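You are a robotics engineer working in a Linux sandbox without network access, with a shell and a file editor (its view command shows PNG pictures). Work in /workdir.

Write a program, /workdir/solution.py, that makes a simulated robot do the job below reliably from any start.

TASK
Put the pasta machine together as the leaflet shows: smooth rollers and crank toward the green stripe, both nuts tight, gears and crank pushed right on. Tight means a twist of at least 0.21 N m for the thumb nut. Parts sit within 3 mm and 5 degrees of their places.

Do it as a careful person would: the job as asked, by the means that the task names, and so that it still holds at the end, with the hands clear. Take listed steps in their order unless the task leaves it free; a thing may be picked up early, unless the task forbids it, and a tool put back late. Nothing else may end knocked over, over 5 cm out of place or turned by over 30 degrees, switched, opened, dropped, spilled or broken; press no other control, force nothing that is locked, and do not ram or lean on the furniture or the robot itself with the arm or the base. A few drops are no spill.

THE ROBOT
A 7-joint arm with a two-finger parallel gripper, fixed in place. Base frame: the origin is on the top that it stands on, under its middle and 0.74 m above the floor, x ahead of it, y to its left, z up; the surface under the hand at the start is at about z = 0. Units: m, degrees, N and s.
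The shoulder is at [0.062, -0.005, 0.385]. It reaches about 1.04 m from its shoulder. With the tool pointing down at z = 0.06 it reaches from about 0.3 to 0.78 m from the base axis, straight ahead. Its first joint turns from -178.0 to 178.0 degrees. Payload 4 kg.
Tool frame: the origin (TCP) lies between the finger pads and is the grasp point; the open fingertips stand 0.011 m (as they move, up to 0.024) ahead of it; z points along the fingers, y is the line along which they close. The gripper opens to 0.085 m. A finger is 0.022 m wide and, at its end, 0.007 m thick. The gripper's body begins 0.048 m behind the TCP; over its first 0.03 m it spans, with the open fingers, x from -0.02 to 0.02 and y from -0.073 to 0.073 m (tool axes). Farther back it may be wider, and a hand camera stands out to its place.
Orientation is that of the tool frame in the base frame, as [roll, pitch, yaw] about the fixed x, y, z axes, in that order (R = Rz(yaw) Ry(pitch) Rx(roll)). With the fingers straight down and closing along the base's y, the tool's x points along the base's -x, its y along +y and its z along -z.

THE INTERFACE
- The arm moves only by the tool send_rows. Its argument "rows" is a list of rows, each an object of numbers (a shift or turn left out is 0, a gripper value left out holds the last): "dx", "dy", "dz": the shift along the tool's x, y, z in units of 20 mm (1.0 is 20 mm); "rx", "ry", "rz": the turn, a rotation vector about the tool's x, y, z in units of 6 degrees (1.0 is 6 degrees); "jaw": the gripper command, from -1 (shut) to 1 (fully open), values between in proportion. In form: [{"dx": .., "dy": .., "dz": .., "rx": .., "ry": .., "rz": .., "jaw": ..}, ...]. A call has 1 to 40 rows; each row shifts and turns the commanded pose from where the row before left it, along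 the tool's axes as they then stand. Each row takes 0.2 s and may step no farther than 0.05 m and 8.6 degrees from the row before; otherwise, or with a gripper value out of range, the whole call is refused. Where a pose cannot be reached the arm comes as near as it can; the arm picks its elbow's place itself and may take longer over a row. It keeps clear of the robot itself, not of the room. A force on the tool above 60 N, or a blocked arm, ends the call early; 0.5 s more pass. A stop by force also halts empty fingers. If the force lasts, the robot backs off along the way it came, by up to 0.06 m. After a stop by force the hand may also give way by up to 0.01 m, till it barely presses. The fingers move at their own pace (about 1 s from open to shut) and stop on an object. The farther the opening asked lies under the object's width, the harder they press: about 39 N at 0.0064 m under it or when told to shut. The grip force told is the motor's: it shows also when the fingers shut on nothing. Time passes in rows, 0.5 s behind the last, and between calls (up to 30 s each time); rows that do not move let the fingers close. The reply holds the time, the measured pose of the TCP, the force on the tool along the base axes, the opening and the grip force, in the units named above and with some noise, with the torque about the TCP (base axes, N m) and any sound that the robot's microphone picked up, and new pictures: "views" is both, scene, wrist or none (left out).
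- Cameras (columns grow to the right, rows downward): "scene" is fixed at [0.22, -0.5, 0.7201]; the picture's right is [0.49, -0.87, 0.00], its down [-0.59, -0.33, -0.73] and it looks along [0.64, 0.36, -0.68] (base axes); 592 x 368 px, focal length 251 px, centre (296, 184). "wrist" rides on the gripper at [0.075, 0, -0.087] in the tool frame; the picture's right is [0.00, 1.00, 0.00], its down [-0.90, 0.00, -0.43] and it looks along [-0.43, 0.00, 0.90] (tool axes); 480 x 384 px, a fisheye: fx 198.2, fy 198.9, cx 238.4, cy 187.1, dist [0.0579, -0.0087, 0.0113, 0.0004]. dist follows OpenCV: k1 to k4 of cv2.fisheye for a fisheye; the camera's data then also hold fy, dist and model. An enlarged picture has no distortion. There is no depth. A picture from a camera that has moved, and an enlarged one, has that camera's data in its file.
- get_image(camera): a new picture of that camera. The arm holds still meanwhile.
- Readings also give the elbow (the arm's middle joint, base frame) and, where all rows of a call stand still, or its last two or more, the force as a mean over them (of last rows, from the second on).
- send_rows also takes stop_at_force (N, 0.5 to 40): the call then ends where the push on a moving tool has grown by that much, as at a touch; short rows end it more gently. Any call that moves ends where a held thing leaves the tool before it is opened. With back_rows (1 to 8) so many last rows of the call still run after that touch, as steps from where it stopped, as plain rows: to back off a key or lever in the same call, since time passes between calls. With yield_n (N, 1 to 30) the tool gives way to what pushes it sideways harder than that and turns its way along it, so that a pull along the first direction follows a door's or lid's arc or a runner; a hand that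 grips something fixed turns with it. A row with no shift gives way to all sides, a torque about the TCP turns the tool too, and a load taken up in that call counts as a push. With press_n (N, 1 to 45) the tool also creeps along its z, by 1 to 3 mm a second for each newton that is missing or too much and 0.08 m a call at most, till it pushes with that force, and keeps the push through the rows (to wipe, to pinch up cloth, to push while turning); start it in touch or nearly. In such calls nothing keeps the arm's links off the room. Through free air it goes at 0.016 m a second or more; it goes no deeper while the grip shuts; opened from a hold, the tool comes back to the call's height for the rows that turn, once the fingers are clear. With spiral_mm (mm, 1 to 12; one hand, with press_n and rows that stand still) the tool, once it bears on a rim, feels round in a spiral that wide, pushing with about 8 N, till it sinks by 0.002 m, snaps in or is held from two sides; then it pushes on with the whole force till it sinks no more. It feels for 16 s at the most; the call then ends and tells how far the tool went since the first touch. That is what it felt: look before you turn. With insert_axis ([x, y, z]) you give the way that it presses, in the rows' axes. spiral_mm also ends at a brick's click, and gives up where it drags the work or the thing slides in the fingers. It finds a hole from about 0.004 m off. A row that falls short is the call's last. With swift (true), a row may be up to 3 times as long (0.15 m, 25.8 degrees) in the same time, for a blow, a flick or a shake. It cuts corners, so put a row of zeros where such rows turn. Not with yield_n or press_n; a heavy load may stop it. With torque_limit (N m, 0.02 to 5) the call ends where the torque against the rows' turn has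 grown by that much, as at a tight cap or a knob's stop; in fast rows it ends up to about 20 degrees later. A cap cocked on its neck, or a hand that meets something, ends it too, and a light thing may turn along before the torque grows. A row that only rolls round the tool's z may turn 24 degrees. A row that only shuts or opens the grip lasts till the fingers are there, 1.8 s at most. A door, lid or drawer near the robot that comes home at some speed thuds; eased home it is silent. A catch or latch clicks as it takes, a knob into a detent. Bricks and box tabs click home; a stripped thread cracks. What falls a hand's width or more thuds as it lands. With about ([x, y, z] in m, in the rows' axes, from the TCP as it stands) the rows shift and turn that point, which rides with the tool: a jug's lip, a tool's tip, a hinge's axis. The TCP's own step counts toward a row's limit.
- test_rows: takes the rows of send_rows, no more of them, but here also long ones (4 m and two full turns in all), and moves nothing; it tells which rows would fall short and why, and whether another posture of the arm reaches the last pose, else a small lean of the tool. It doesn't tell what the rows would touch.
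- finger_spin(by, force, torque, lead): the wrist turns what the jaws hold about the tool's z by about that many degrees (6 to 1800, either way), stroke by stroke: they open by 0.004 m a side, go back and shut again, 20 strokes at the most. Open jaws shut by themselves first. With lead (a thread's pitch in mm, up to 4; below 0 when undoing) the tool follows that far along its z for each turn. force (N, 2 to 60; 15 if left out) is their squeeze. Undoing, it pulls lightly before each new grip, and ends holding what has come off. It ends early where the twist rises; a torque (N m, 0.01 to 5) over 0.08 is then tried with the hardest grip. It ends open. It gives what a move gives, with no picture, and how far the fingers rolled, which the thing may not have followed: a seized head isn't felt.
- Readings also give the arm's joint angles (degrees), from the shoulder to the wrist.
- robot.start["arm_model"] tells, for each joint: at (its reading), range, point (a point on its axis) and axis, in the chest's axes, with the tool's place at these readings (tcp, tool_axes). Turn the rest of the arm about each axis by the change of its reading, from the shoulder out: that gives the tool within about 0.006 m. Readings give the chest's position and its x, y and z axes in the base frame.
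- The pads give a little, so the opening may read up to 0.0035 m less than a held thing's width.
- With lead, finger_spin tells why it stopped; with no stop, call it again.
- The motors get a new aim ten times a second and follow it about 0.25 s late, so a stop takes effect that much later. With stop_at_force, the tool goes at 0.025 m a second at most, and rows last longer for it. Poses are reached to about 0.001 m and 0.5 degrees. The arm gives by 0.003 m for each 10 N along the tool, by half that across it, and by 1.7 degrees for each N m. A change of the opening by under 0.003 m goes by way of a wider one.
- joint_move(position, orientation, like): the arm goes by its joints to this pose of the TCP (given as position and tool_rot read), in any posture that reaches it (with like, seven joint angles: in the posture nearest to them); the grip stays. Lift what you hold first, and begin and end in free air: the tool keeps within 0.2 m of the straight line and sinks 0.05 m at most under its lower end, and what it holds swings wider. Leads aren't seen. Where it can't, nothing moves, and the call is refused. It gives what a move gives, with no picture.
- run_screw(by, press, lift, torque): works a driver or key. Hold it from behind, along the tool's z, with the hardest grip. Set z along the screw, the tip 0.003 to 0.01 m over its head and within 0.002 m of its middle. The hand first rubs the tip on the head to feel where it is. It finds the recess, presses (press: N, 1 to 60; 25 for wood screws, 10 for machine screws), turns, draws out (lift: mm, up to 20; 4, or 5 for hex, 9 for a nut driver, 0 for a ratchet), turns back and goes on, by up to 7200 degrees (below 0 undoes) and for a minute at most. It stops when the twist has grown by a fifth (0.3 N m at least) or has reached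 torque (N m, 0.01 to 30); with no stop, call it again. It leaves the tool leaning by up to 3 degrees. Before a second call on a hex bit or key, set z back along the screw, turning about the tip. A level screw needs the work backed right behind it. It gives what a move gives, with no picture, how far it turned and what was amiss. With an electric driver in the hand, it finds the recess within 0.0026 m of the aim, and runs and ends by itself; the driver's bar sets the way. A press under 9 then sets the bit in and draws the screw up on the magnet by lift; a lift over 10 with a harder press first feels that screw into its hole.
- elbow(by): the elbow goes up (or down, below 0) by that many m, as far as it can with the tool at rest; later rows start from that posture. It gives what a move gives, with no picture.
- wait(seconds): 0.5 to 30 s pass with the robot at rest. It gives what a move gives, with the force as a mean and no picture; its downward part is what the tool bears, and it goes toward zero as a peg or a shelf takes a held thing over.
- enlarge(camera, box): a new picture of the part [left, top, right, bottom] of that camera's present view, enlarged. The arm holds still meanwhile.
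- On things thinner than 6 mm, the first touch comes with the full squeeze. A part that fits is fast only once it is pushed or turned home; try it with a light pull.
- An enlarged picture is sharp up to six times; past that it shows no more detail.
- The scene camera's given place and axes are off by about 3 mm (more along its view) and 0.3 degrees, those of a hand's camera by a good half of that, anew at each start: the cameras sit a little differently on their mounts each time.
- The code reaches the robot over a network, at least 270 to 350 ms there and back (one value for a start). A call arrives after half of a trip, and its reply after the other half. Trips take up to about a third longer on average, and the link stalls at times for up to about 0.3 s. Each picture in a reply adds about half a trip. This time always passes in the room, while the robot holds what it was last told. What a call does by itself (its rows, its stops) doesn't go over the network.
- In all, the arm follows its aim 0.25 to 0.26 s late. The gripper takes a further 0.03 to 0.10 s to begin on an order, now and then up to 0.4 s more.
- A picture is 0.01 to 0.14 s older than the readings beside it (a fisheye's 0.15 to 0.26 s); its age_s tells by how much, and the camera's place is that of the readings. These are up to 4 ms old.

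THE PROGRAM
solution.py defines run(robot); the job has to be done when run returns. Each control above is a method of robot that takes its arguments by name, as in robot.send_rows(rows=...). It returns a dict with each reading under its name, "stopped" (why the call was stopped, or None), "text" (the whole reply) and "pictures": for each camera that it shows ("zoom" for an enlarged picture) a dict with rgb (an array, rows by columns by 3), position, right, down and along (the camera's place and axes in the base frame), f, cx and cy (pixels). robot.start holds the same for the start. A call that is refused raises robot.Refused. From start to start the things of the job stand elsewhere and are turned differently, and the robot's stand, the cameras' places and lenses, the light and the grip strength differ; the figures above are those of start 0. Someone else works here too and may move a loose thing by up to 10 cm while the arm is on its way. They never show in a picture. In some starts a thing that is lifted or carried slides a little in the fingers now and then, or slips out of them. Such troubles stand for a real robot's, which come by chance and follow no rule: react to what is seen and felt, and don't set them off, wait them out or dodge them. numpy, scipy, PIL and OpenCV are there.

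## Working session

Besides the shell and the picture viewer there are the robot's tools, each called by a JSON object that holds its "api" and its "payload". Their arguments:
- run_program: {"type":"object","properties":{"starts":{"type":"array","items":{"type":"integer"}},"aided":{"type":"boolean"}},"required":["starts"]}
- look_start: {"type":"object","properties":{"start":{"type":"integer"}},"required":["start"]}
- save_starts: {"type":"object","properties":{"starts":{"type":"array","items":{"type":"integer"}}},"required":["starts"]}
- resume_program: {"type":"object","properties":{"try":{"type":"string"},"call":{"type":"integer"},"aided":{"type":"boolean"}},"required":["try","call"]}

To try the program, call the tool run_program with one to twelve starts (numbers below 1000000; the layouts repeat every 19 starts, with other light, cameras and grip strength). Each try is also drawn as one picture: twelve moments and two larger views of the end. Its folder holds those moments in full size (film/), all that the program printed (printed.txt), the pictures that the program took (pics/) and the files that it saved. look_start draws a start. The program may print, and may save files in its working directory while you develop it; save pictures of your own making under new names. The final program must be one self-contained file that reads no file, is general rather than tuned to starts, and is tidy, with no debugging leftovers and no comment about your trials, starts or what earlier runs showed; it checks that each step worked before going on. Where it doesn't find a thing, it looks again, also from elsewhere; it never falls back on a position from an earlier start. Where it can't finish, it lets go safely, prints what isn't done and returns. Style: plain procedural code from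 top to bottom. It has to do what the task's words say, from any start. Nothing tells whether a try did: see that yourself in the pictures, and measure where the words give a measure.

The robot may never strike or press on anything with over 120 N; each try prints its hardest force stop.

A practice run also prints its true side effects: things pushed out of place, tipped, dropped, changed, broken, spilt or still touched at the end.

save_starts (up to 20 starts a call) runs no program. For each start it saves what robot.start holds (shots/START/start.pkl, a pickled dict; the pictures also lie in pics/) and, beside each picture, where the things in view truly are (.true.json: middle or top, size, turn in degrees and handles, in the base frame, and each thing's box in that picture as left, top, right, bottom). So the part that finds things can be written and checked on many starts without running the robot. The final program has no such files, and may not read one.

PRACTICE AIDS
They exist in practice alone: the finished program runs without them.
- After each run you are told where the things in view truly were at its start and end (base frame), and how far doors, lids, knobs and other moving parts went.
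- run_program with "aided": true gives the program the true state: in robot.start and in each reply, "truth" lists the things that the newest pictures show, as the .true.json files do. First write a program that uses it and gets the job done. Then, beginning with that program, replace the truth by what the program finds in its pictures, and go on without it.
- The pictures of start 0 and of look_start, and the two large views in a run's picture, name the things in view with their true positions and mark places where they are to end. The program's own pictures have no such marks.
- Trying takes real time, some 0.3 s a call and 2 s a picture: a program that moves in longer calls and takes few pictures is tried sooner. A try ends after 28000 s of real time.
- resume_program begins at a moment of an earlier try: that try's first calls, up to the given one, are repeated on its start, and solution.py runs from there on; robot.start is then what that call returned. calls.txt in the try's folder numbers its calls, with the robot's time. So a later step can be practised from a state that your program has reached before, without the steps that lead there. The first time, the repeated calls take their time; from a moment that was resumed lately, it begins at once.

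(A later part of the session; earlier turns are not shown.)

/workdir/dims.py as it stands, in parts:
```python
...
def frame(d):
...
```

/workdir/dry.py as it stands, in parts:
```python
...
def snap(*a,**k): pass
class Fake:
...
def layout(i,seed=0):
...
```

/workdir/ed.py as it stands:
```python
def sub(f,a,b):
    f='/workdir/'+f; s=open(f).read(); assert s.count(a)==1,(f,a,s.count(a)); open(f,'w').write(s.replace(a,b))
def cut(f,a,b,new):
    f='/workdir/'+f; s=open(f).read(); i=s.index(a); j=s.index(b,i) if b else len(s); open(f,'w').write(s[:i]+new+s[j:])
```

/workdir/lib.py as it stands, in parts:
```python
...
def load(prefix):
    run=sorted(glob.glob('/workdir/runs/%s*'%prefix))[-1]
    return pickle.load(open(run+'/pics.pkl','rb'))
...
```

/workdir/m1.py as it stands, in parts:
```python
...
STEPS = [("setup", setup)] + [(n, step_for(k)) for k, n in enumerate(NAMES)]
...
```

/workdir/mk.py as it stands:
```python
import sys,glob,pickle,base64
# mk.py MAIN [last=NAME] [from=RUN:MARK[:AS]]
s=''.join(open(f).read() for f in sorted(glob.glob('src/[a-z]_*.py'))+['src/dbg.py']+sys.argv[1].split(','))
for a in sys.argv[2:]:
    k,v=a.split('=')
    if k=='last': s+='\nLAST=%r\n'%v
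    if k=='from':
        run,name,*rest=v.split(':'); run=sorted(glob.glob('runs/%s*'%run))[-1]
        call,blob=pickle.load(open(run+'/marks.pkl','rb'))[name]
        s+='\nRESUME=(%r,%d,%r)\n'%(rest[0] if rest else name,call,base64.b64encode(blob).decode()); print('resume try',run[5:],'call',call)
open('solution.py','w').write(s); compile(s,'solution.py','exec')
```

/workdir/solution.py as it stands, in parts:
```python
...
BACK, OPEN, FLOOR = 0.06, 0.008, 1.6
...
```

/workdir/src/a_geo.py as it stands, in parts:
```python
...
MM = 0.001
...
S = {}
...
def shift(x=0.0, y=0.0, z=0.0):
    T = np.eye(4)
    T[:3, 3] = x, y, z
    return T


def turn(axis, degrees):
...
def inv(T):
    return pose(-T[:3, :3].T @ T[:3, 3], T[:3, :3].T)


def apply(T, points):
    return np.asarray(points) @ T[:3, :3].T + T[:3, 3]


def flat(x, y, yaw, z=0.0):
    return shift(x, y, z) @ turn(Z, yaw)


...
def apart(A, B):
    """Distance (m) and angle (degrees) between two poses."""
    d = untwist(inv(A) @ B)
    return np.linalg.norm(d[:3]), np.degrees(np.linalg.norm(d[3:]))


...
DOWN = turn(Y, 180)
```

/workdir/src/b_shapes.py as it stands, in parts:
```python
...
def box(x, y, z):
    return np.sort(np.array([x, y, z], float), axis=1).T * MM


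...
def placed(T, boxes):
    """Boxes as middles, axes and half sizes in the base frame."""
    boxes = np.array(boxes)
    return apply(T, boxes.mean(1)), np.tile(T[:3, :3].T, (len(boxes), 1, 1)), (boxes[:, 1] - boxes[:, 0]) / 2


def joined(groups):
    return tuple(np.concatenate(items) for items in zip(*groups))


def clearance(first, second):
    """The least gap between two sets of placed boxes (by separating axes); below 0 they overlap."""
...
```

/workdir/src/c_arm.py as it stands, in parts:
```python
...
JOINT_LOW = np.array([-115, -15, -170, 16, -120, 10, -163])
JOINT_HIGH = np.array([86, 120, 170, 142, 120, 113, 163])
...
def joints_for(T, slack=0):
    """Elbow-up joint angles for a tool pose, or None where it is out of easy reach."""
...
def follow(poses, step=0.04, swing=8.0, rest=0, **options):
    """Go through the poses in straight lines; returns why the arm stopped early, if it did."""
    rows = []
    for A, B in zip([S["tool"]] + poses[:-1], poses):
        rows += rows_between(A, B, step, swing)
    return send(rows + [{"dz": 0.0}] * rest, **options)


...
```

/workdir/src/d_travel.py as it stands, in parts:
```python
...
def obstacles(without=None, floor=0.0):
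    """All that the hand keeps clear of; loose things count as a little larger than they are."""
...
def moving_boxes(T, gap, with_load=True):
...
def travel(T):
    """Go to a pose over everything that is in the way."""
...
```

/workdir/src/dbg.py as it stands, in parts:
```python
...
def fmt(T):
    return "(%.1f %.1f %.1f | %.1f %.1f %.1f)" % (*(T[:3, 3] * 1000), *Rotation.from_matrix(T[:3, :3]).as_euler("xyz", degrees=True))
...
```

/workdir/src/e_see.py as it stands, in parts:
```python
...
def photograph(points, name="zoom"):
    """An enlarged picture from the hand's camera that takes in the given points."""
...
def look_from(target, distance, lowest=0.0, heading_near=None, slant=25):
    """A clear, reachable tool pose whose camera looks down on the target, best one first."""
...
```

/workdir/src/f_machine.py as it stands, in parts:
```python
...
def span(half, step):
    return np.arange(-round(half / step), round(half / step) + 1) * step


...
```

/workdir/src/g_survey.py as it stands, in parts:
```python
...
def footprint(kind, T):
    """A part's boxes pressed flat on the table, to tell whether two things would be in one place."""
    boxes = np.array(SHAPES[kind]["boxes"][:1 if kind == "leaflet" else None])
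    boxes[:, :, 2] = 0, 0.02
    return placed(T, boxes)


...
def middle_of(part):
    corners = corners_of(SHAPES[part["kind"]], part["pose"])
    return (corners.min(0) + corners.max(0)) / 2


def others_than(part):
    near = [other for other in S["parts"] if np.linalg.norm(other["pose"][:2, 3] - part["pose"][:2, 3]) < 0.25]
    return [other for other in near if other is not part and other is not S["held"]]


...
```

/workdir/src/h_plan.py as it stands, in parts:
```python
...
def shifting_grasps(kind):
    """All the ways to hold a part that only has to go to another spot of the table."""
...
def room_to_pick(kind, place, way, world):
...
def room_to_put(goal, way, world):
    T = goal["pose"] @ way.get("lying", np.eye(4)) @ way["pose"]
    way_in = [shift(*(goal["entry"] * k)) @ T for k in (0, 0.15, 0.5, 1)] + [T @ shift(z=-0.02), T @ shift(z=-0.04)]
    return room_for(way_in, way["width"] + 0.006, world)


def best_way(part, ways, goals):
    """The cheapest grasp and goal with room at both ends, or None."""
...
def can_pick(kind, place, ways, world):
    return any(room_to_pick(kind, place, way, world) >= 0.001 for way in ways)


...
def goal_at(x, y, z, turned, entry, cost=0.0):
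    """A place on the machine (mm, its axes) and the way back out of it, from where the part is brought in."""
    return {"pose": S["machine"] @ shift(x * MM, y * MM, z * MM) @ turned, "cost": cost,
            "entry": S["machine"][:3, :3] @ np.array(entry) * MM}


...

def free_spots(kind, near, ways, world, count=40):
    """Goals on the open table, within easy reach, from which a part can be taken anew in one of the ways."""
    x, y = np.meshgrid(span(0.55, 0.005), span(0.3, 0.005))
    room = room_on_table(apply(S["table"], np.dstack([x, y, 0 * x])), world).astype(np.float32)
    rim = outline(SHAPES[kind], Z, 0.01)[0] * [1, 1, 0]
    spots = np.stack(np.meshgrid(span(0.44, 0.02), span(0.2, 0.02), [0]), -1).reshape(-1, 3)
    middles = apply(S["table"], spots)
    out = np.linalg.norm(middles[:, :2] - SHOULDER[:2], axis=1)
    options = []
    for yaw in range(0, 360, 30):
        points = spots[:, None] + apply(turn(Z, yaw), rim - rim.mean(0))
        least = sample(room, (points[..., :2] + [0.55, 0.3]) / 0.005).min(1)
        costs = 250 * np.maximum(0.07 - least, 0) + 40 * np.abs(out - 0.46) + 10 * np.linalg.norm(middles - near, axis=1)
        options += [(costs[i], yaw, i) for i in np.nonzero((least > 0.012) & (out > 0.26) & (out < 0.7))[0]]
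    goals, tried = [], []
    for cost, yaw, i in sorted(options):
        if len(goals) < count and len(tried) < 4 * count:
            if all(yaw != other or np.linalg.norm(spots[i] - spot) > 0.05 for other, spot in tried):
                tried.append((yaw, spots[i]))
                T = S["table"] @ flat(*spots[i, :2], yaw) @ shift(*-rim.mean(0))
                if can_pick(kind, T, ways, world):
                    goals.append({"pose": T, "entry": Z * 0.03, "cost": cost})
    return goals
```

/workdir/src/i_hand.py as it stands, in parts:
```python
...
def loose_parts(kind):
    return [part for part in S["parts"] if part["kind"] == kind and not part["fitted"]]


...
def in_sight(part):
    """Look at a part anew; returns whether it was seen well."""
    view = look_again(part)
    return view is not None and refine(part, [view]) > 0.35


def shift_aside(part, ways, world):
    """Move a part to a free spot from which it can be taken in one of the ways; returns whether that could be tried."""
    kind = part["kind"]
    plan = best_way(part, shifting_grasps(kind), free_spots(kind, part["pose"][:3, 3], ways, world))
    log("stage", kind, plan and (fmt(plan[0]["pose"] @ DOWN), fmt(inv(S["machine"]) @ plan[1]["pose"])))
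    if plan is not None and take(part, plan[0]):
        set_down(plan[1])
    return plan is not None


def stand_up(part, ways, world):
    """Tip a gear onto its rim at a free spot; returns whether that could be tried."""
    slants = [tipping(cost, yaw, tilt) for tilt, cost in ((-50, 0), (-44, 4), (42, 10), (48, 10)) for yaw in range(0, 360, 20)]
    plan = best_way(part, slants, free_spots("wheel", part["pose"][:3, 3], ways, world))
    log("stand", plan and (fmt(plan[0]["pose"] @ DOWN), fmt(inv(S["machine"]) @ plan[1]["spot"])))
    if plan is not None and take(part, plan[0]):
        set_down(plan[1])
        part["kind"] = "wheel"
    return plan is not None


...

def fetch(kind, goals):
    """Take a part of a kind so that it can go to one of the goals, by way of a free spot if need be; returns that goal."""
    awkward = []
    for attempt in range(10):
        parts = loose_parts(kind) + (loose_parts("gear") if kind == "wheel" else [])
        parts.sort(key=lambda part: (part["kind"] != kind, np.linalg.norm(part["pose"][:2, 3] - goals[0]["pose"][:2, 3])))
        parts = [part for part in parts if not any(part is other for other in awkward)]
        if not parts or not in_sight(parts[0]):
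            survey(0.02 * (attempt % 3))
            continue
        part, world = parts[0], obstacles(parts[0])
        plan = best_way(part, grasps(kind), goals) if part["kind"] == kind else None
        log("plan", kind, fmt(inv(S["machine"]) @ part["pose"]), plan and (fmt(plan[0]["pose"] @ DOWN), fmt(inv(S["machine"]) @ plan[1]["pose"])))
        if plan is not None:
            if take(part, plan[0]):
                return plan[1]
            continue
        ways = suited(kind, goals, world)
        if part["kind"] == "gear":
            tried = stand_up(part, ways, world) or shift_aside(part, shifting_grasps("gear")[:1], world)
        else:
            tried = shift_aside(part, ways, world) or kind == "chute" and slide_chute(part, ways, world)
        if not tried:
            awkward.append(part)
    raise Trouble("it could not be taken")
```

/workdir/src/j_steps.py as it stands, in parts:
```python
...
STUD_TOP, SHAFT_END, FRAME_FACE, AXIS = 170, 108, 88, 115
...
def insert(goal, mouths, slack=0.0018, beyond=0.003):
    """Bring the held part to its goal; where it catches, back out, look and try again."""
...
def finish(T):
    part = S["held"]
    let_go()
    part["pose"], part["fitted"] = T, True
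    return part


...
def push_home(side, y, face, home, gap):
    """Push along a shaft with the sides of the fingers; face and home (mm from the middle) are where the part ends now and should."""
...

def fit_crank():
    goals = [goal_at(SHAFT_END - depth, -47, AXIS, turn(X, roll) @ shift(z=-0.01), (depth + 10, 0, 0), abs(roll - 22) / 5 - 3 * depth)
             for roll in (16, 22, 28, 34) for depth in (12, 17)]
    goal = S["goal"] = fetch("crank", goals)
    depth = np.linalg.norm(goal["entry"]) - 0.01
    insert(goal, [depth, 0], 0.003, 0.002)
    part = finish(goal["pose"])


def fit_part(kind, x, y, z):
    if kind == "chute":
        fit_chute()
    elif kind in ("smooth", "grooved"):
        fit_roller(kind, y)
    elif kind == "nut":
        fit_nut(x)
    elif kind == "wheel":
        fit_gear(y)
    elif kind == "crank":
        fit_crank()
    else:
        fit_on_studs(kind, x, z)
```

```bash
cd /workdir; cat dry.py dall.sh dl.py t9.py lg.sh show.py x2.py draw.py; cat lib.py; nproc; free -g
```

```text
# dry run of the planner: no physics, no pictures.  python3 dry.py MAINS layouts [seed]
exec(open('tdet.py').read().split("if __name__")[0])
for f in sys.argv[1].split(','): exec(compile(open(f).read(),f,'exec'))
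LAY=pickle.load(open('tmp/layouts.pkl','rb'))
KNOWN=[(470.5,-95.5,135),(540.7,-95.5,135),(540.7,95.5,45),(470.5,95.5,45),(540.5,166.5,45),(450,115,180),(450,315,180),(505.5,-60.3,135)]
OUT=[]
VERB='-v' in sys.argv
def log(*a):
    s=' '.join(str(x) for x in a)
    if VERB: print(s)
    elif s.startswith(('stage','TROUBLE','stand None')): OUT.append(s)
def trace(r): pass
def snap(*a,**k): pass
class Fake:
    class Refused(Exception): pass
    def __init__(s): s.T=flat(0.36,0.25,0,0.33)@DOWN; s.gap=0.085; s.t=0; s.calls=0
    def reply(s,stopped=None):
        q=joints_for(s.T,40); s.calls+=1; s.t+=0.9
        if q is None: OUT.append('unreachable'); q=np.zeros(7)
        return {'position':s.T[:3,3].copy(),'tool_rot':Rotation.from_matrix(s.T[:3,:3]).as_euler('xyz',degrees=True),'finger_gap':s.gap,'contact_force':[0,0,0],'wrist_torque':[0,0,0],'joint angles':q,'stopped':stopped,'text':''}
    def send_rows(s,rows,**o):
        for r in rows:
            d=np.array([r.get(k,0) for k in('dx','dy','dz')])*0.02
            s.T=s.T@twist(np.r_[d,np.radians(6)*np.array([r.get(k,0) for k in('rx','ry','rz')])])
            s.t+=max(0.2,np.linalg.norm(d)/0.025 if 'stop_at_force' in o else 0)
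            if 'jaw' in r:
                s.gap=(r['jaw']+1)*0.0425; s.t+=0.6
                if r['jaw']==-1: s.gap=s.last-OPEN
                s.last=s.gap
        return s.reply()
    def elbow(s,by): return s.reply()
    def finger_spin(s,**k): s.gap=0.042; return s.reply('the twist at the wrist rose to the torque asked for')
def photograph(*a,**k): S['robot'].t+=1; return {}
def refine(part,*a,**k): S['aim']=part; return 0.9
def fit_close(kind,T,*a): S["aim"]={"kind":kind}; return T,0.9
def check_grip(): S['robot'].t+=1
def look_again(part):
    return look_at_table(middle_of(part)*[1,1,0],0.19,0.38)
def survey(*a): OUT.append('SURVEY')
def layout(i,seed=0):
    M,P=LAY[i]; M=min((flat(x*MM,y*MM,a) for x,y,a in KNOWN),key=lambda K:apart(K,M)[0]+apart(K,M)[1]/100)
    S.clear(); S.update(held=None,mount=np.zeros(6),machine=M,table=M,robot=Fake())
    S['parts']=[{'kind':'base','pose':M,'fitted':True},{'kind':'leaflet','pose':M@shift(y=0.2),'fitted':False}]+[{'kind':k,'pose':T,'fitted':False} for k,T in P]
    rng=np.random.default_rng(seed*100+i)
    def free(kind,T,skip=None,gap=0.02):
        m=apply(inv(M),corners_of(SHAPES[kind],T))
        return m[:,1].min()>-0.25 and clearance(footprint(kind,T),joined([placed(np.eye(4),STAND)]+[footprint(p['kind'],p['pose']) for p in S['parts'] if p is not skip]))>gap
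    for k in range(300):
        if clearance(footprint('leaflet',S['parts'][1]['pose']),joined([footprint(p['kind'],p['pose']) for p in S['parts'][2:]]))>0.005: break
        S['parts'][1]['pose']=M@shift(rng.uniform(-0.08,0.08),rng.uniform(0.17,0.25))
    while True:
        T=M@shift(rng.uniform(-0.25,0.25),rng.uniform(-0.22,0.1))
        if free('nut',T): break
    S['parts'].append({'kind':'nut','pose':T,'fitted':False})
    if seed:
        for p in [S['parts'][j] for j in rng.permutation(np.arange(2,len(S['parts'])))[:5]]:
            for k in range(50):
                a=rng.uniform(0,6.28); r=rng.uniform(0.03,0.1); T=shift(r*np.cos(a),r*np.sin(a))@p['pose']@turn(Z,rng.uniform(-15,15))
                if free(p['kind'],T,p,0.015): p['pose']=T; break
    note(S['robot'].reply())
if __name__=='__main__':
  for i in eval(sys.argv[2]):
    layout(i,int(sys.argv[3]) if len(sys.argv)>3 and sys.argv[3].isdigit() else 0); OUT.clear(); t=time.time(); res=[]
    for name,step in STEPS[1:]:
        n=len(OUT); t1=time.time()
        try: step()
        except Trouble as e: OUT.append('TROUBLE %s'%e); S['held']=None
        if len(OUT)>n: res.append(name+': '+'; '.join(dict.fromkeys(o if VERB else (o[:6]+o.split()[1]+(' None' if o.endswith('None') else '') if o.startswith('stage') else o) for o in OUT[n:])))
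        if time.time()-t1>8: res.append('%s slow %.0f'%(name,time.time()-t1))
    print(i,'cpu %.0f sim %.0f calls %d'%(time.time()-t,S['robot'].t,S['robot'].calls),' | '.join(res),flush=True)
#!/bin/bash
# dall.sh [seed] [layouts]
L=${2:-list(range(19))}
python3 dry.py m1.py "($L)[0::2]" ${1:-0} > tmp/d0.txt 2>&1 &
python3 dry.py m1.py "($L)[1::2]" ${1:-0} > tmp/d1.txt 2>&1
wait; cat tmp/d0.txt tmp/d1.txt | sed 's/stage //g; s/TROUBLE/!!/g; s/it could not be taken/ntk/g; s/ calls [0-9]*//' | sort -n
import sys
_a=sys.argv; sys.argv=['x',_a[1] if len(_a)>1 and _a[1].endswith('.py') else 'm1.py']
exec(open('dry.py').read().replace("if __name__=='__main__':\n  for i in eval","if 0:\n  for i in eval"))
sys.argv=_a
exec(open('dl.py').read())
from collections import Counter
def why(kind,place,way,world):
    T=place@way['pose']
    way_in=[T,T@shift(z=-0.015),T@shift(z=-0.035),T@shift(z=-BACK),shift(z=0.025)@T]
    for U in way_in:
        if joints_for(U) is None:
            q=joints_for(U,90)
            return 'ik' if q is None else 'j'+''.join(str(k+1) for k in range(7) if not JOINT_LOW[k]<q[k]<JOINT_HIGH[k])
    for U in way_in:
        mb=moving_boxes(U,way['width']+OPEN,False)
        if clearance(mb,world)<0.001:
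            for j in range(len(world[0])):
                for i in range(len(mb[0])):
                    if clearance(tuple(a[i:i+1] for a in mb),tuple(a[j:j+1] for a in world))<0.001: return 'h%d-w%d@%s'%(i,j,np.round(apply(inv(S['machine']),world[0][j])*1000).astype(int))
    return 'ok' if room_to_pick(kind,place,way,world)>=0.001 else 'own'
for i,upto,k in eval(sys.argv[1]):
    layout(i)
    for name,step in STEPS[1:]:
        if name==upto: break
        try: step()
        except Trouble as e: S['held']=None
    VERB=True
    for p in loose_parts(k):
        print(i,k,fmt(inv(S['machine'])@p['pose']),Counter(why(k,p['pose'],w,obstacles(p)) for w in shifting_grasps(k)).most_common(8))
    try: dict(STEPS)[upto]()
    except Trouble as e: print(e)
    for p in loose_parts(k):
        print(i,k,fmt(inv(S['machine'])@p['pose']),Counter(why(k,p['pose'],w,obstacles(p)) for w in shifting_grasps(k)).most_common(8))
    VERB=False
#!/bin/bash
# lg.sh RUN [from-mark] : log without routine motion lines
f=$(ls -d runs/$1* | tail -1)/log.txt
sed -n "/MARK ${2:-}/,\$p" $f | grep -v "^   still" | awk '/^    #/ { if ($0 ~ /stopped|went|refus|spiral|click|thud|sound|crack|fell|slid/) print; next } {print}' | cut -c1-${W:-230}
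exec(open('lib.py').read())
import fnmatch
# show.py RUN cols scale pattern... : pictures with the held part / named kind overlaid
P=load(sys.argv[1]); S['mount']=P['info']['mount']; S['machine']=P['info']['machine']
ims=[]
for pat in sys.argv[4:]:
  for n,p in P.items():
    if not fnmatch.fnmatch(n,pat) or n=='info': continue
    v=vw(p); items=[]
    if '_held' in n: items=[(p['held'],p['tool']@p['grip'])]
    if '_close' in n or '_check' in n: items=[(q['kind'],q['pose']) for q in p['parts'] if q['kind']==n.split('_')[-1]]
    im=overlay(v,items,float(sys.argv[3])); cv2.putText(im,n,(5,15),0,0.5,(0,255,255),1); ims.append(im)
sheet(ims,int(sys.argv[2]))


def x_off():
    part = S["held"]; S["held"] = None
    follow([S["tool"] @ shift(z=-0.04)], step=0.012)
    part["pose"], part["fitted"] = S["goal"]["pose"], True

def side_look(name, point, half=0.045):
    keep_before = photograph(apply(S["machine"], np.array(point) + half * np.array([[1, 1, 1], [-1, -1, -1], [1, -1, 1], [-1, 1, -1]])), name)

def x_gear_get():
    S["goal"] = fit_gear(-47)
    side_look("side", (-0.108, -0.047, 0.115), 0.025)

def x_gear_on():
    goal = S["goal"]
    log("over", height_over(goal))
    for k in range(3):
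        st = advance(goal, 0.0, 3, 0.001)
        log("over", height_over(goal), st)
        if not st: break
        axis = S["tool"][:3, :3].T @ -unit(goal["entry"])
        send([{"dz": 0.0}] * 10, press_n=8, spiral_mm=3, insert_axis=axis.tolist())
        log("over", height_over(goal))
        if height_over(goal) < 0.001: break
    side_look("side", (-0.108, -0.047, 0.115), 0.025)
    finish(goal)
    side_look("side", (-0.108, -0.047, 0.115), 0.025)
    snap("gear", (-0.1, -0.047, 0.115), 0.06)

def x_gear_push():
    push_home(-1, -47, 116, 0.012, 6)
    snap("gear", (-0.1, -0.047, 0.115), 0.06)
    for f in (10, 15, 20, 25, 30):
        follow([shift(*(S["machine"][:3, 0] * 0.015)) @ S["tool"]], step=0.001, stop_at_force=f)
        log("  pushed", f, apply(inv(S["machine"]), S["tool"][:3, 3])[0] / MM + 11)
    side_look("side", (-0.108, -0.047, 0.115), 0.025)
    follow([shift(*(S["machine"][:3, 0] * -0.02)) @ S["tool"]], step=0.005)
    follow([shift(z=0.04) @ S["tool"]])
    side_look("side", (-0.108, -0.047, 0.115), 0.025)

STEPS += [("x_off", x_off), ("gear_get", x_gear_get), ("gear_on", x_gear_on), ("gear_push", x_gear_push)]
import sys
ids=eval(sys.argv[1]); sys.argv=['x','m1.py']
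exec(open('dry.py').read().split("if __name__")[0] if 0 else open('dry.py').read().replace("if __name__=='__main__':\n  for i in eval","if 0:\n  for i in eval"))
COL={'frame':(0,0,220),'chute':(150,150,150),'smooth':(220,220,120),'grooved':(0,180,220),'bar':(30,30,30),'tie':(220,0,220),'nut':(0,140,255),'gear':(0,160,0),'crank':(255,0,0),'base':(80,80,80),'leaflet':(200,200,200)}
def pic(i,k=0.36):
    im=np.full((int(720*k),int(1240*k),3),255,np.uint8); Mi=inv(S['machine'])
    def px(p): p=apply(Mi,p); return np.round(np.c_[(p[:,0]*1000+620)*k,(440-p[:,1]*1000)*k]).astype(np.int32)
    for p in S['parts']:
        for b in SHAPES[p['kind']]['boxes'][:1 if p['kind']=='leaflet' else None]:
            cv2.fillConvexPoly(im,cv2.convexHull(px(corners_of({'boxes':[b]},p['pose']))),COL[p['kind']])
    for b in STAND: cv2.polylines(im,[cv2.convexHull(px(corners_of({'boxes':[b]},np.eye(4))))],True,(0,0,0))
    for r in (0.25,0.7): cv2.circle(im,tuple(int(v) for v in px(SHOULDER[None])[0]),int(r*1000*k),(180,180,255))
    cv2.putText(im,str(i),(5,15),0,0.6,(0,0,0),2); im[-1]=0; im[:,-1]=0
    return im
ims=[]
for i in ids: layout(i); ims.append(pic(i))
sheet(ims,4)
import glob,pickle,sys,time
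for f in sorted(glob.glob('/workdir/src/[a-z]_*.py'))+['/workdir/src/dbg.py']:
    exec(compile(open(f).read(),f,'exec'))
def log(*a): print(*a)
def load(prefix):
    run=sorted(glob.glob('/workdir/runs/%s*'%prefix))[-1]
    return pickle.load(open(run+'/pics.pkl','rb'))
def vw(p):
    S['gap']=p.get('gap',0.085); return view_of(p)
def overlay(v,items,sc=2,gain=1.3,crop=None):
    im=cv2.resize(np.clip(v['rgb'][:,:,::-1]*gain,0,255).astype(np.uint8),None,fx=sc,fy=sc,interpolation=cv2.INTER_CUBIC)
    for k,T in items:
        pts,d=visible_edges(SHAPES[k],T,v,step=0.003)
        for u in project(v,apply(inv(camera_of(v))@T,pts)):
            cv2.circle(im,(int(round((u[0]+.5)*sc-.5)),int(round((u[1]+.5)*sc-.5))),1,(0,255,0),-1)
    return im
def sheet(ims,cols):
    ims=list(ims); h=max(i.shape[0] for i in ims); w=max(i.shape[1] for i in ims)
    ims=[np.pad(i,((0,h-i.shape[0]),(0,w-i.shape[1]),(0,0))) for i in ims]
    while len(ims)%cols: ims.append(np.zeros_like(ims[0]))
    cv2.imwrite('/workdir/tmp/a.png',np.vstack([np.hstack(ims[j:j+cols]) for j in range(0,len(ims),cols)]))
2
               total        used        free      shared  buff/cache   available
Mem:               3           0           3           0           0           3
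Swap:              0           0           0
```

View /workdir/start0/pics/000_scene.png

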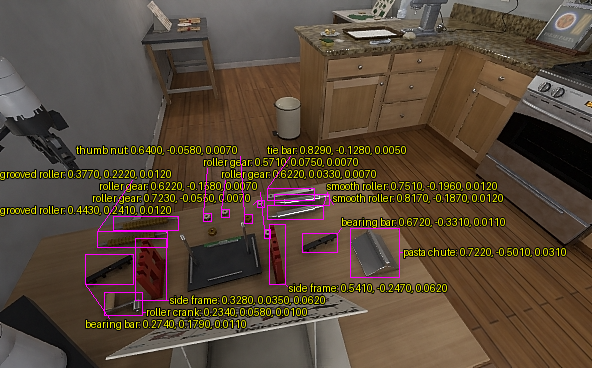

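```bash
cd /workdir; ls runs; python3 draw.py "[0,3,4,6,7,8,9,13,14,15,16,1]"; ls runs/014_start13
```

```text
002_start1
003_start14
004_start14
005_start1
006_start7
007_start13
007_start2
007_start6
008_start0
008_start10
008_start13
008_start17
008_start3
008_start5
009_start3
010_start3
011_start3
012_start10
012_start13
013_start13
014_start13
calls.txt
film
film.png
log.txt
marks.pkl
pics
pics.pkl
printed.txt
solution.py
```

View /workdir/tmp/a.png

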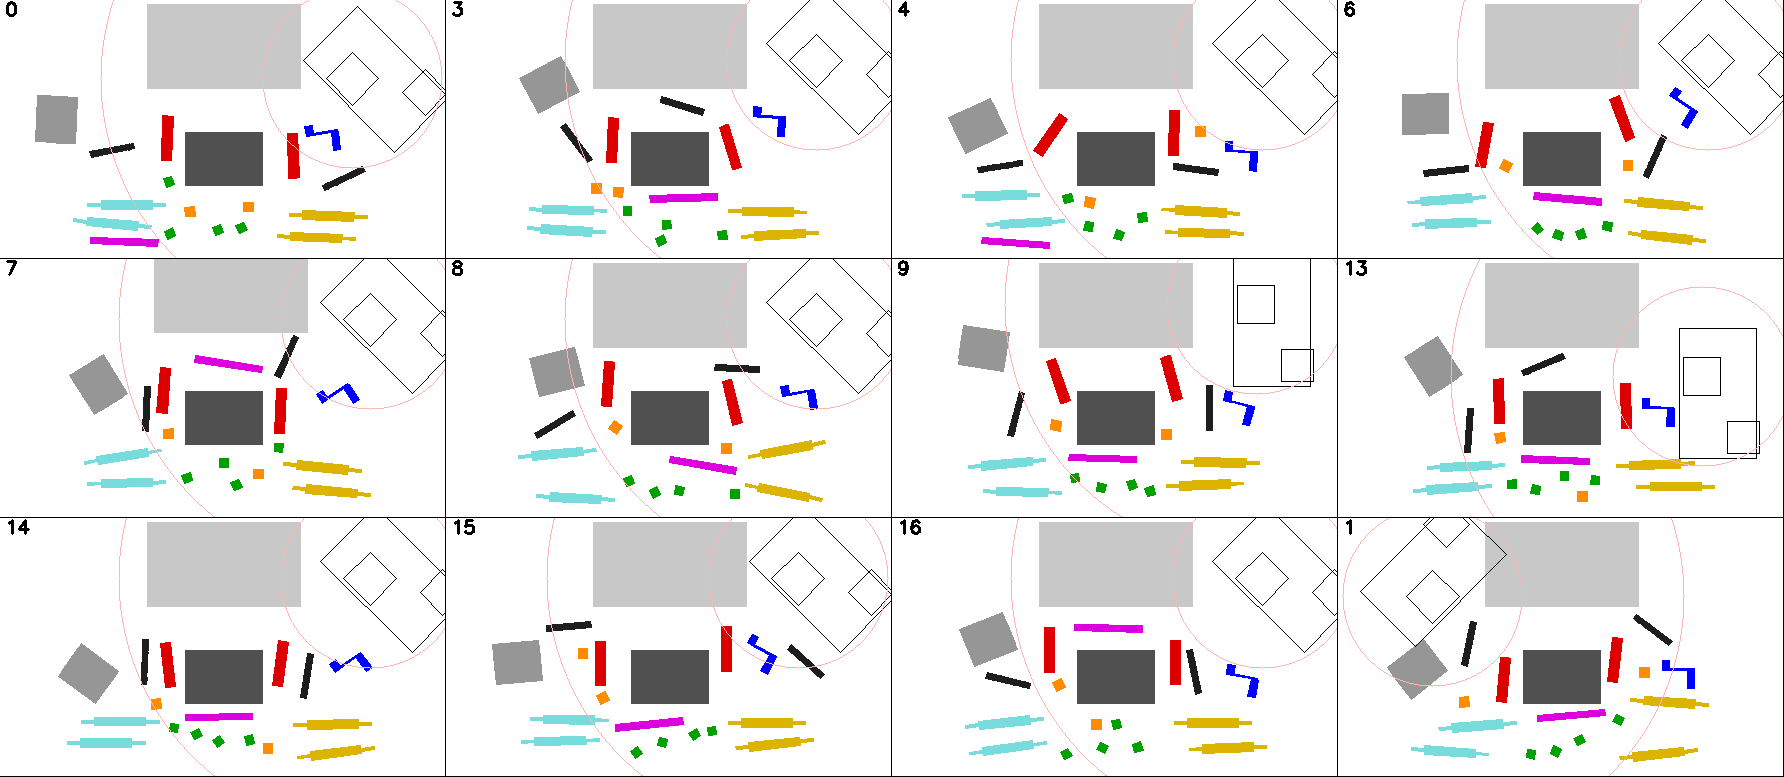

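```bash
cd /workdir; cat > tmp/e.py <<'EOF'
exec(open('/workdir/ed.py').read())
sub('src/i_hand.py','''def fetch(kind, goals):''','''def clear_round(part):
    """Shift the nearest loose neighbour well away from a part; returns whether that could be tried."""
    own = footprint(part["kind"], part["pose"])
    kept_free = placed(shift(*middle_of(part)[:2]), [box((-220, 220), (-220, 220), (0, 2))])
    near = [other for other in others_than(part) if not other["fitted"] and other["kind"] != "leaflet"]
    near.sort(key=lambda other: (clearance(own, footprint(other["kind"], other["pose"])), apart(other["pose"], part["pose"])[0]))
    for other in near[:3]:
        easy = [way for way in shifting_grasps(other["kind"]) if way["cost"] < 15]
        if in_sight(other) and shift_aside(other, easy, joined([obstacles(other), kept_free])):
            return True
    return False


def fetch(kind, goals):''')
sub('src/i_hand.py','''        if not tried:
            awkward.append(part)''','''        if not tried and (len(parts) > 1 or not clear_round(part)):
            awkward.append(part)''')
cut('src/j_steps.py','def fit_crank','def fit_part','''def fit_crank():
    """Set the crank on the front roller's shaft, where it swings down, and push it up to the frame."""
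    goals = [goal_at(SHAFT_END - depth, -47, AXIS, turn(X, roll) @ shift(z=-0.01), (depth + 10, 0, 0), abs(roll - 22) / 5 - 3 * depth)
             for roll in (16, 22, 28, 34) for depth in (12, 17)]
    goal = fetch("crank", goals)
    depth = np.linalg.norm(goal["entry"]) - 0.01
    insert(goal, [depth, 0], 0.003, 0.002)
    snap("crank_in", (0.12, -0.03, 0.1), 0.1)
    hanging = turn(X, -90) @ shift(z=-0.01)
    part = finish(S["machine"] @ shift(SHAFT_END * MM - depth, -0.047, AXIS * MM) @ hanging)
    snap("crank_free", (0.12, -0.03, 0.1), 0.1)
    push_home(1, -47, SHAFT_END - depth / MM + 28, FRAME_FACE + 28, 0.012)
    part["pose"] = S["machine"] @ shift(FRAME_FACE * MM, -0.047, AXIS * MM) @ hanging


''')
EOF
python3 tmp/e.py; ./dall.sh 0 "[0,1,13,3]"
cat > x2.py <<'EOF'


def x_off():
    part = S["held"]; S["held"] = None
    follow([S["tool"] @ shift(z=-0.04)], step=0.012)
    part["pose"], part["fitted"] = S["goal"]["pose"], True

def x_look():
    for d, aim in ((0.25, (0.16, -0.047, 0.08)), (0.3, (0.2, -0.047, 0.08))):
        T = look_from(apply(S["machine"], aim), d)
        if T is not None:
            travel(T)
            photograph(apply(S["machine"], [(x, y, z) for x in (0.08, 0.18) for y in (-0.12, 0.04) for z in (0.02, 0.14)]), "check_crank")

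STEPS += [("x_off", x_off), ("x_crank", fit_crank), ("x_look", x_look), ("x_nut2", dict(STEPS)["nut2"]), ("x_g1", dict(STEPS)["gear1"]), ("x_g2", dict(STEPS)["gear2"])]
EOF
python3 mk.py m1.py,x2.py from=012_start13:end:x_off last=x_look
```

```text
0 cpu 11 sim 939 chute: chute None; bar; drag-105 | crank: crank
1 cpu 15 sim 955 chute: chute | roller1: tie | nut1: nut
3 cpu 13 sim 920 roller1: tie | crank: crank
13 cpu 10 sim 907 roller1: tie | crank: crank
resume try 012_start13 call 319
```

{"api": "resume_program", "payload": {"try": "012_start13", "call": 319, "aided": true}}

```text
start 13: the program ran to its end; ended at 1179 s after 114 calls; force stops 0; side effects: none; picture: runs/015_start13/film.png
truly, at the start (base frame, m): side frame middle [0.624, 0.069, 0.062], turned -178.0 degrees; bearing bar middle [0.707, 0.15, 0.011], turned 176.0 degrees; side frame middle [0.271, 0.082, 0.062], turned -178.0 degrees; bearing bar middle [0.501, -0.033, 0.011], turned 113.0 degrees; pasta chute middle [0.806, -0.028, 0.031], turned -57.0 degrees; smooth roller middle [0.753, 0.311, 0.012], turned 94.0 degrees; roller gear middle [0.522, 0.314, 0.007], turned 170.0 degrees; smooth roller middle [0.716, 0.25, 0.012], turned 92.0 degrees; roller gear middle [0.588, 0.299, 0.007], turned -177.0 degrees; grooved roller middle [0.133, 0.306, 0.012], turned 90.0 degrees; roller gear middle [0.442, 0.277, 0.007], turned -179.0 degrees; grooved roller middle [0.19, 0.245, 0.012], turned 92.0 degrees; roller gear middle [0.357, 0.288, 0.007], turned 176.0 degrees; tie bar middle [0.467, 0.233, 0.005], turned 178.0 degrees; roller crank middle [0.182, 0.1, 0.01], turned 179.0 degrees; thumb nut middle [0.621, 0.17, 0.007], turned 99.0 degrees
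truly, at the end (base frame, m): side frame middle [0.53, 0.115, 0.072], turned -180.0 degrees; bearing bar middle [0.37, 0.115, 0.132], turned 2.0 degrees; side frame middle [0.37, 0.115, 0.072], turned 180.0 degrees; bearing bar middle [0.53, 0.116, 0.132], turned 0.0 degrees; pasta chute middle [0.449, 0.115, 0.041], turned -180.0 degrees; smooth roller middle [0.449, 0.138, 0.115], turned 90.0 degrees; roller gear middle [0.522, 0.314, 0.007], turned 170.0 degrees; smooth roller middle [0.45, 0.162, 0.115], turned 90.0 degrees; roller gear middle [0.588, 0.299, 0.007], turned -177.0 degrees; grooved roller middle [0.451, 0.069, 0.115], turned 90.0 degrees; roller gear middle [0.442, 0.277, 0.007], turned -179.0 degrees; grooved roller middle [0.451, 0.093, 0.115], turned 90.0 degrees; roller gear middle [0.357, 0.288, 0.007], turned 176.0 degrees; tie bar middle [0.451, 0.115, 0.148], turned 180.0 degrees; roller crank middle [0.182, 0.1, 0.01], turned 179.0 degrees; thumb nut middle [0.53, 0.115, 0.16], turned 95.0 degrees
TROUBLE x_crank Trouble('it could not be taken')
```

```bash
cd /workdir; W=200 ./lg.sh 015 | head -70; python3 show.py 015 4 1 '*' 
```

```text
== MARK x_off call 319 real 1
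== MARK x_crank call 321 real 4
plan crank (231.6 53.3 0.0 | 0.0 0.0 -89.7) None
stage crank None
plan crank (231.5 53.4 0.0 | 0.0 0.0 -89.6) None
stage crank None
plan crank (232.6 53.7 0.0 | 0.0 0.0 -90.1) None
stage crank None
plan crank (232.3 53.4 0.0 | 0.0 0.0 -90.1) None
stage crank None
plan crank (232.5 53.5 0.0 | 0.0 0.0 -90.0) None
stage crank None
TROUBLE Traceback (most recent call last):
  File "solution.py", line 1737, in run
    step()
    ~~~~^^
  File "solution.py", line 1631, in fit_crank
    goal = fetch("crank", goals)
  File "solution.py", line 1474, in fetch
    raise Trouble("it could not be taken")
<run_path>.Trouble: it could not be taken
```

```bash
cd /workdir; cat > st.py <<'EOF'
# exec this: state(run, mark) loads S from a run's marks, with the fake robot
exec(open('dl.py').read())
from collections import Counter
def state(run,name):
    run=sorted(glob.glob('runs/%s*'%run))[-1]
    S.clear(); S.update(pickle.loads(pickle.load(open(run+'/marks.pkl','rb'))[name][1])); S['robot']=Fake(); S['robot'].T=S['tool']; S['robot'].gap=S['gap']; S.setdefault('table',S['machine'])
def why(kind,place,way,world):
    T=place@way['pose']
    way_in=[T,T@shift(z=-0.015),T@shift(z=-0.035),T@shift(z=-BACK),shift(z=0.025)@T]
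    for U in way_in:
        if joints_for(U) is None:
            q=joints_for(U,90)
            return 'ik' if q is None else 'j'+''.join(str(k+1) for k in range(7) if not JOINT_LOW[k]<q[k]<JOINT_HIGH[k])
    for U in way_in:
        mb=moving_boxes(U,way['width']+OPEN,False)
        if clearance(mb,world)<0.001:
            for j in range(len(world[0])):
                for i in range(len(mb[0])):
                    if clearance(tuple(a[i:i+1] for a in mb),tuple(a[j:j+1] for a in world))<0.001: return 'h%d-w%d@%s'%(i,j,np.round(apply(inv(S['machine']),world[0][j])*1000).astype(int))
    return 'ok' if room_to_pick(kind,place,way,world)>=0.001 else 'own'
EOF
cat > tmp/t.py <<'EOF'
exec(open('st.py').read())
VERB=True
state('015','x_crank')
p=loose_parts('crank')[0]
print(fmt(inv(S['machine'])@p['pose']))
for w in shifting_grasps('crank'): 
    r=why('crank',p['pose'],w,obstacles(p))
    if r[0] not in 'ij': print('%.0f'%w['cost'],fmt(w['pose']@DOWN),r)
print(Counter(why('crank',p['pose'],w,obstacles(p)) for w in shifting_grasps('crank')))
layout(13)
p=loose_parts('crank')[0]
print(fmt(inv(S['machine'])@p['pose']))
for n,s in STEPS[1:]: s()
EOF
python3 tmp/t.py 2>&1 | grep -v "^  \(in\|close\|seat\|nut\|pushed\)" | cut -c1-200
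```

```text
(232.1 53.8 0.0 | 0.0 0.0 -89.9)
30 (25.5 27.6 30.8 | 0.0 -30.0 90.0) h12-w6@[80  0 89]
33 (25.5 17.6 30.8 | 0.0 -30.0 90.0) h12-w6@[80  0 89]
33 (25.5 37.6 30.8 | 0.0 -30.0 90.0) h11-w47@[ 89  22 115]
35 (12.8 -0.0 28.3 | 0.0 -30.0 180.0) ok
35 (17.8 -0.0 28.3 | 0.0 -30.0 180.0) own
35 (55.8 70.0 28.3 | 0.0 -30.0 180.0) h1-w1@[435  66  51]
35 (71.8 70.0 28.3 | 0.0 -30.0 180.0) h1-w1@[435  66  51]
38 (25.5 26.4 30.2 | -0.0 -38.0 90.0) h12-w6@[80  0 89]
41 (25.5 16.4 30.2 | -0.0 -38.0 90.0) h12-w6@[80  0 89]
41 (25.5 36.4 30.2 | -0.0 -38.0 90.0) h12-w6@[80  0 89]
43 (13.5 -0.0 27.7 | 0.0 -38.0 180.0) ok
43 (18.5 -0.0 27.7 | 0.0 -38.0 180.0) own
43 (56.5 70.0 27.7 | 0.0 -38.0 180.0) h1-w1@[435  66  51]
43 (72.5 70.0 27.7 | 0.0 -38.0 180.0) h1-w1@[435  66  51]
45 (25.5 25.4 29.2 | 0.0 -45.0 90.0) h12-w6@[80  0 89]
48 (25.5 15.4 29.2 | 0.0 -45.0 90.0) h12-w6@[80  0 89]
48 (25.5 35.4 29.2 | 0.0 -45.0 90.0) h12-w6@[80  0 89]
50 (14.5 -0.0 26.7 | 0.0 -45.0 180.0) ok
50 (19.5 -0.0 26.7 | 0.0 -45.0 180.0) own
50 (57.5 70.0 26.7 | 0.0 -45.0 180.0) h1-w1@[435  66  51]
50 (73.5 70.0 26.7 | 0.0 -45.0 180.0) h1-w1@[435  66  51]
52 (25.5 24.5 27.8 | -0.0 -52.0 90.0) h11-w0@[450 114 -50]
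55 (25.5 14.5 27.8 | -0.0 -52.0 90.0) h11-w0@[450 114 -50]
55 (25.5 34.5 27.8 | -0.0 -52.0 90.0) h11-w0@[450 114 -50]
57 (-5.4 0.0 25.3 | 0.0 52.0 180.0) h13-w28@[-34 348 126]
57 (-0.4 0.0 25.3 | 0.0 52.0 180.0) h13-w28@[-34 348 126]
57 (-5.4 0.0 25.3 | 0.0 -52.0 0.0) h11-w0@[450 114 -50]
57 (-0.4 0.0 25.3 | 0.0 -52.0 0.0) h11-w0@[450 114 -50]
57 (15.4 -0.0 25.3 | 0.0 -52.0 180.0) h11-w0@[450 114 -50]
57 (20.4 -0.0 25.3 | 0.0 -52.0 180.0) h11-w0@[450 114 -50]
57 (58.4 70.0 25.3 | 0.0 -52.0 180.0) h11-w0@[450 114 -50]
57 (74.4 70.0 25.3 | 0.0 -52.0 180.0) h11-w0@[450 114 -50]
Counter({'ik': 76, 'j7': 28, 'j45': 16, 'j4': 16, 'h11-w0@[450 114 -50]': 9, 'h12-w6@[80  0 89]': 8, 'j46': 6, 'h1-w1@[435  66  51]': 6, 'j14': 6, 'j6': 4, 'ok': 3, 'own': 3, 'h13-w28@[-34 348 126]': 
(233.7 54.6 0.0 | 0.0 0.0 -91.0)
plan frame (-174.0 46.0 0.0 | 0.0 0.0 2.0) ('(0.0 0.0 124.6 | 0.0 -0.0 90.0)', '(-80.0 0.0 10.0 | 0.0 0.0 0.0)')
plan frame (179.0 33.0 0.0 | 0.0 0.0 2.0) ('(-0.0 -4.1 126.9 | 0.0 -20.0 90.0)', '(80.0 0.0 10.0 | 0.0 0.0 0.0)')
plan chute (-356.0 143.0 0.0 | 0.0 0.0 123.0) ('(-14.6 0.0 73.2 | 0.0 -10.0 0.0)', '(0.0 0.0 10.0 | 0.0 0.0 0.0)')
stage tie ('(-0.0 0.0 26.2 | 0.0 -0.0 0.0)', '(-280.0 140.0 0.0 | 0.0 0.0 -30.0)')
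plan smooth (-266.0 -135.0 0.0 | 0.0 0.0 2.0) ('(-0.0 0.0 30.3 | 0.0 -0.0 0.0)', '(0.0 -47.0 103.0 | 0.0 0.0 0.0)')
plan smooth (-303.0 -196.0 0.0 | 0.0 0.0 4.0) ('(3.3 0.0 30.4 | 0.0 10.0 0.0)', '(0.0 -31.8 114.1 | -55.0 0.0 0.0)')
plan grooved (260.0 -130.0 0.0 | 0.0 0.0 2.0) ('(-6.7 0.0 29.8 | 0.0 -20.0 0.0)', '(0.0 22.0 103.0 | 0.0 0.0 0.0)')
plan grooved (317.0 -191.0 0.0 | 0.0 0.0 0.0) ('(-0.0 -3.2 32.0 | 9.0 0.0 -0.0)', '(0.0 40.1 111.2 | 35.0 0.0 180.0)')
plan bar (-51.0 148.0 0.0 | 0.0 0.0 -67.0) ('(-0.0 -0.0 39.4 | 0.0 -0.0 90.0)', '(-80.0 0.0 120.5 | 0.0 0.0 0.0)')
plan bar (-257.0 -35.0 0.0 | 0.0 0.0 -4.0) ('(-0.0 -0.0 39.4 | 0.0 -0.0 90.0)', '(80.0 0.0 120.5 | 0.0 0.0 0.0)')
plan tie (-280.0 140.0 0.0 | 0.0 0.0 -30.0) ('(-0.0 0.0 26.2 | 0.0 -0.0 0.0)', '(0.0 0.0 143.0 | 0.0 0.0 0.0)')
plan nut (-171.0 -55.0 0.0 | 0.0 0.0 -81.0) ('(-0.0 -0.0 27.0 | 0.0 -0.0 72.0)', '(-80.0 0.0 153.0 | 0.0 0.0 0.0)')
plan nut (56.9 -219.2 0.0 | 0.0 0.0 0.0) ('(-0.0 0.0 27.0 | 0.0 -0.0 0.0)', '(80.0 0.0 153.0 | 0.0 0.0 0.0)')
plan wheel (-138.0 -184.0 0.0 | 0.0 0.0 3.0) None
stand ('(7.6 -13.2 25.6 | 0.0 -50.0 120.0)', '(-160.0 -140.0 0.0 | 0.0 0.0 120.0)')
plan wheel (-160.0 -140.0 0.0 | 0.0 0.0 120.0) ('(-11.5 0.0 31.3 | 0.0 -0.0 0.0)', '(-109.0 -47.0 103.0 | 0.0 0.0 0.0)')
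plan wheel (-72.0 -199.0 0.0 | 0.0 0.0 -10.0) None
stand ('(11.7 -9.8 25.6 | 0.0 -50.0 140.0)', '(-100.0 -160.0 0.0 | 0.0 0.0 -60.0)')
plan wheel (-100.0 -160.0 0.0 | 0.0 0.0 -60.0) ('(11.5 -0.0 31.3 | 0.0 -0.0 180.0)', '(-109.0 -22.0 103.0 | 0.0 0.0 180.0)')
plan wheel (8.0 -162.0 0.0 | 0.0 0.0 1.0) None
stand ('(11.7 -9.8 25.6 | 0.0 -50.0 140.0)', '(-20.0 -160.0 0.0 | 0.0 0.0 -60.0)')
plan wheel (-20.0 -160.0 0.0 | 0.0 0.0 -60.0) ('(11.5 -0.0 31.3 | 0.0 -0.0 180.0)', '(-109.0 22.0 103.0 | 0.0 0.0 180.0)')
plan wheel (93.0 -173.0 0.0 | 0.0 0.0 -4.0) None
stand ('(-15.3 0.0 25.6 | 0.0 -50.0 0.0)', '(20.0 -160.0 0.0 | 0.0 0.0 -60.0)')
plan wheel (20.0 -160.0 0.0 | 0.0 0.0 -60.0) ('(11.5 -0.0 31.3 | 0.0 -0.0 180.0)', '(-109.0 47.0 103.0 | 0.0 0.0 180.0)')
plan crank (233.7 54.6 0.0 | 0.0 0.0 -91.0) None
stage crank ('(12.8 -0.0 28.3 | 0.0 -30.0 180.0)', '(-29.4 -151.2 0.0 | 0.0 0.0 -60.0)')
plan crank (-29.4 -151.2 0.0 | 0.0 0.0 -60.0) ('(10.0 0.0 29.5 | 0.0 -0.0 0.0)', '(91.0 -42.3 106.2 | 28.0 0.0 0.0)')
```

```bash
cd /workdir; cat > tmp/e.py <<'EOF'
exec(open('/workdir/ed.py').read())
cut('src/h_plan.py','def free_spots','    x, y = np.meshgrid(span(0.55','''def way_to_free_spot(part, holds, kind, ways, world):
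    """One of the holds, and a goal on the open table from which the part, then of that kind, can be taken in one of the ways."""
    around = obstacles(part)
    holds = [hold for hold in holds if room_to_pick(part["kind"], part["pose"], hold, around) >= 0.001]
    near = part["pose"][:3, 3]
''')
cut('src/h_plan.py','    goals, tried = [], []',None,'''    goals, tried = [], []
    for cost, yaw, i in sorted(options) if holds and ways else []:
        if len(goals) == 30 or len(tried) == 900:
            break
        if all(yaw != other or np.linalg.norm(spots[i] - spot) > 0.05 for other, spot in tried):
            tried.append((yaw, spots[i]))
            goal = {"pose": S["table"] @ flat(*spots[i, :2], yaw) @ shift(*-rim.mean(0)), "entry": Z * 0.03, "cost": cost}
            if can_pick(kind, goal["pose"], ways, world) and any(room_to_put(goal, hold, around) >= 0.001 for hold in holds):
                goals.append(goal)
    return best_way(part, holds, goals)
''')
sub('src/i_hand.py','best_way(part, shifting_grasps(kind), free_spots(kind, part["pose"][:3, 3], ways, world))','way_to_free_spot(part, shifting_grasps(kind), kind, ways, world)')
sub('src/i_hand.py','best_way(part, slants, free_spots("wheel", part["pose"][:3, 3], ways, world))','way_to_free_spot(part, slants, "wheel", ways, world)')
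EOF
python3 tmp/e.py; cat > tmp/t.py <<'EOF'
exec(open('st.py').read())
VERB=True
state('015','x_crank')
t=time.time()
fit_crank()
print(time.time()-t)
EOF
python3 tmp/t.py 2>&1 | grep -v "^  \(in\|close\|seat\|nut\|pushed\)" | cut -c1-200; python3 mk.py m1.py,x2.py from=012_start13:end:x_off last=x_look
```

```text
plan crank (232.1 53.8 0.0 | 0.0 0.0 -89.9) None
stage crank None
Traceback (most recent call last):
  File "/workdir/tmp/t.py", line 5, in <module>
    fit_crank()
    ~~~~~~~~~^^
  File "/workdir/src/j_steps.py", line 157, in fit_crank
    goal = fetch("crank", goals)
  File "/workdir/src/i_hand.py", line 182, in fetch
    raise Trouble("it could not be taken")
Trouble: it could not be taken
resume try 012_start13 call 319
```

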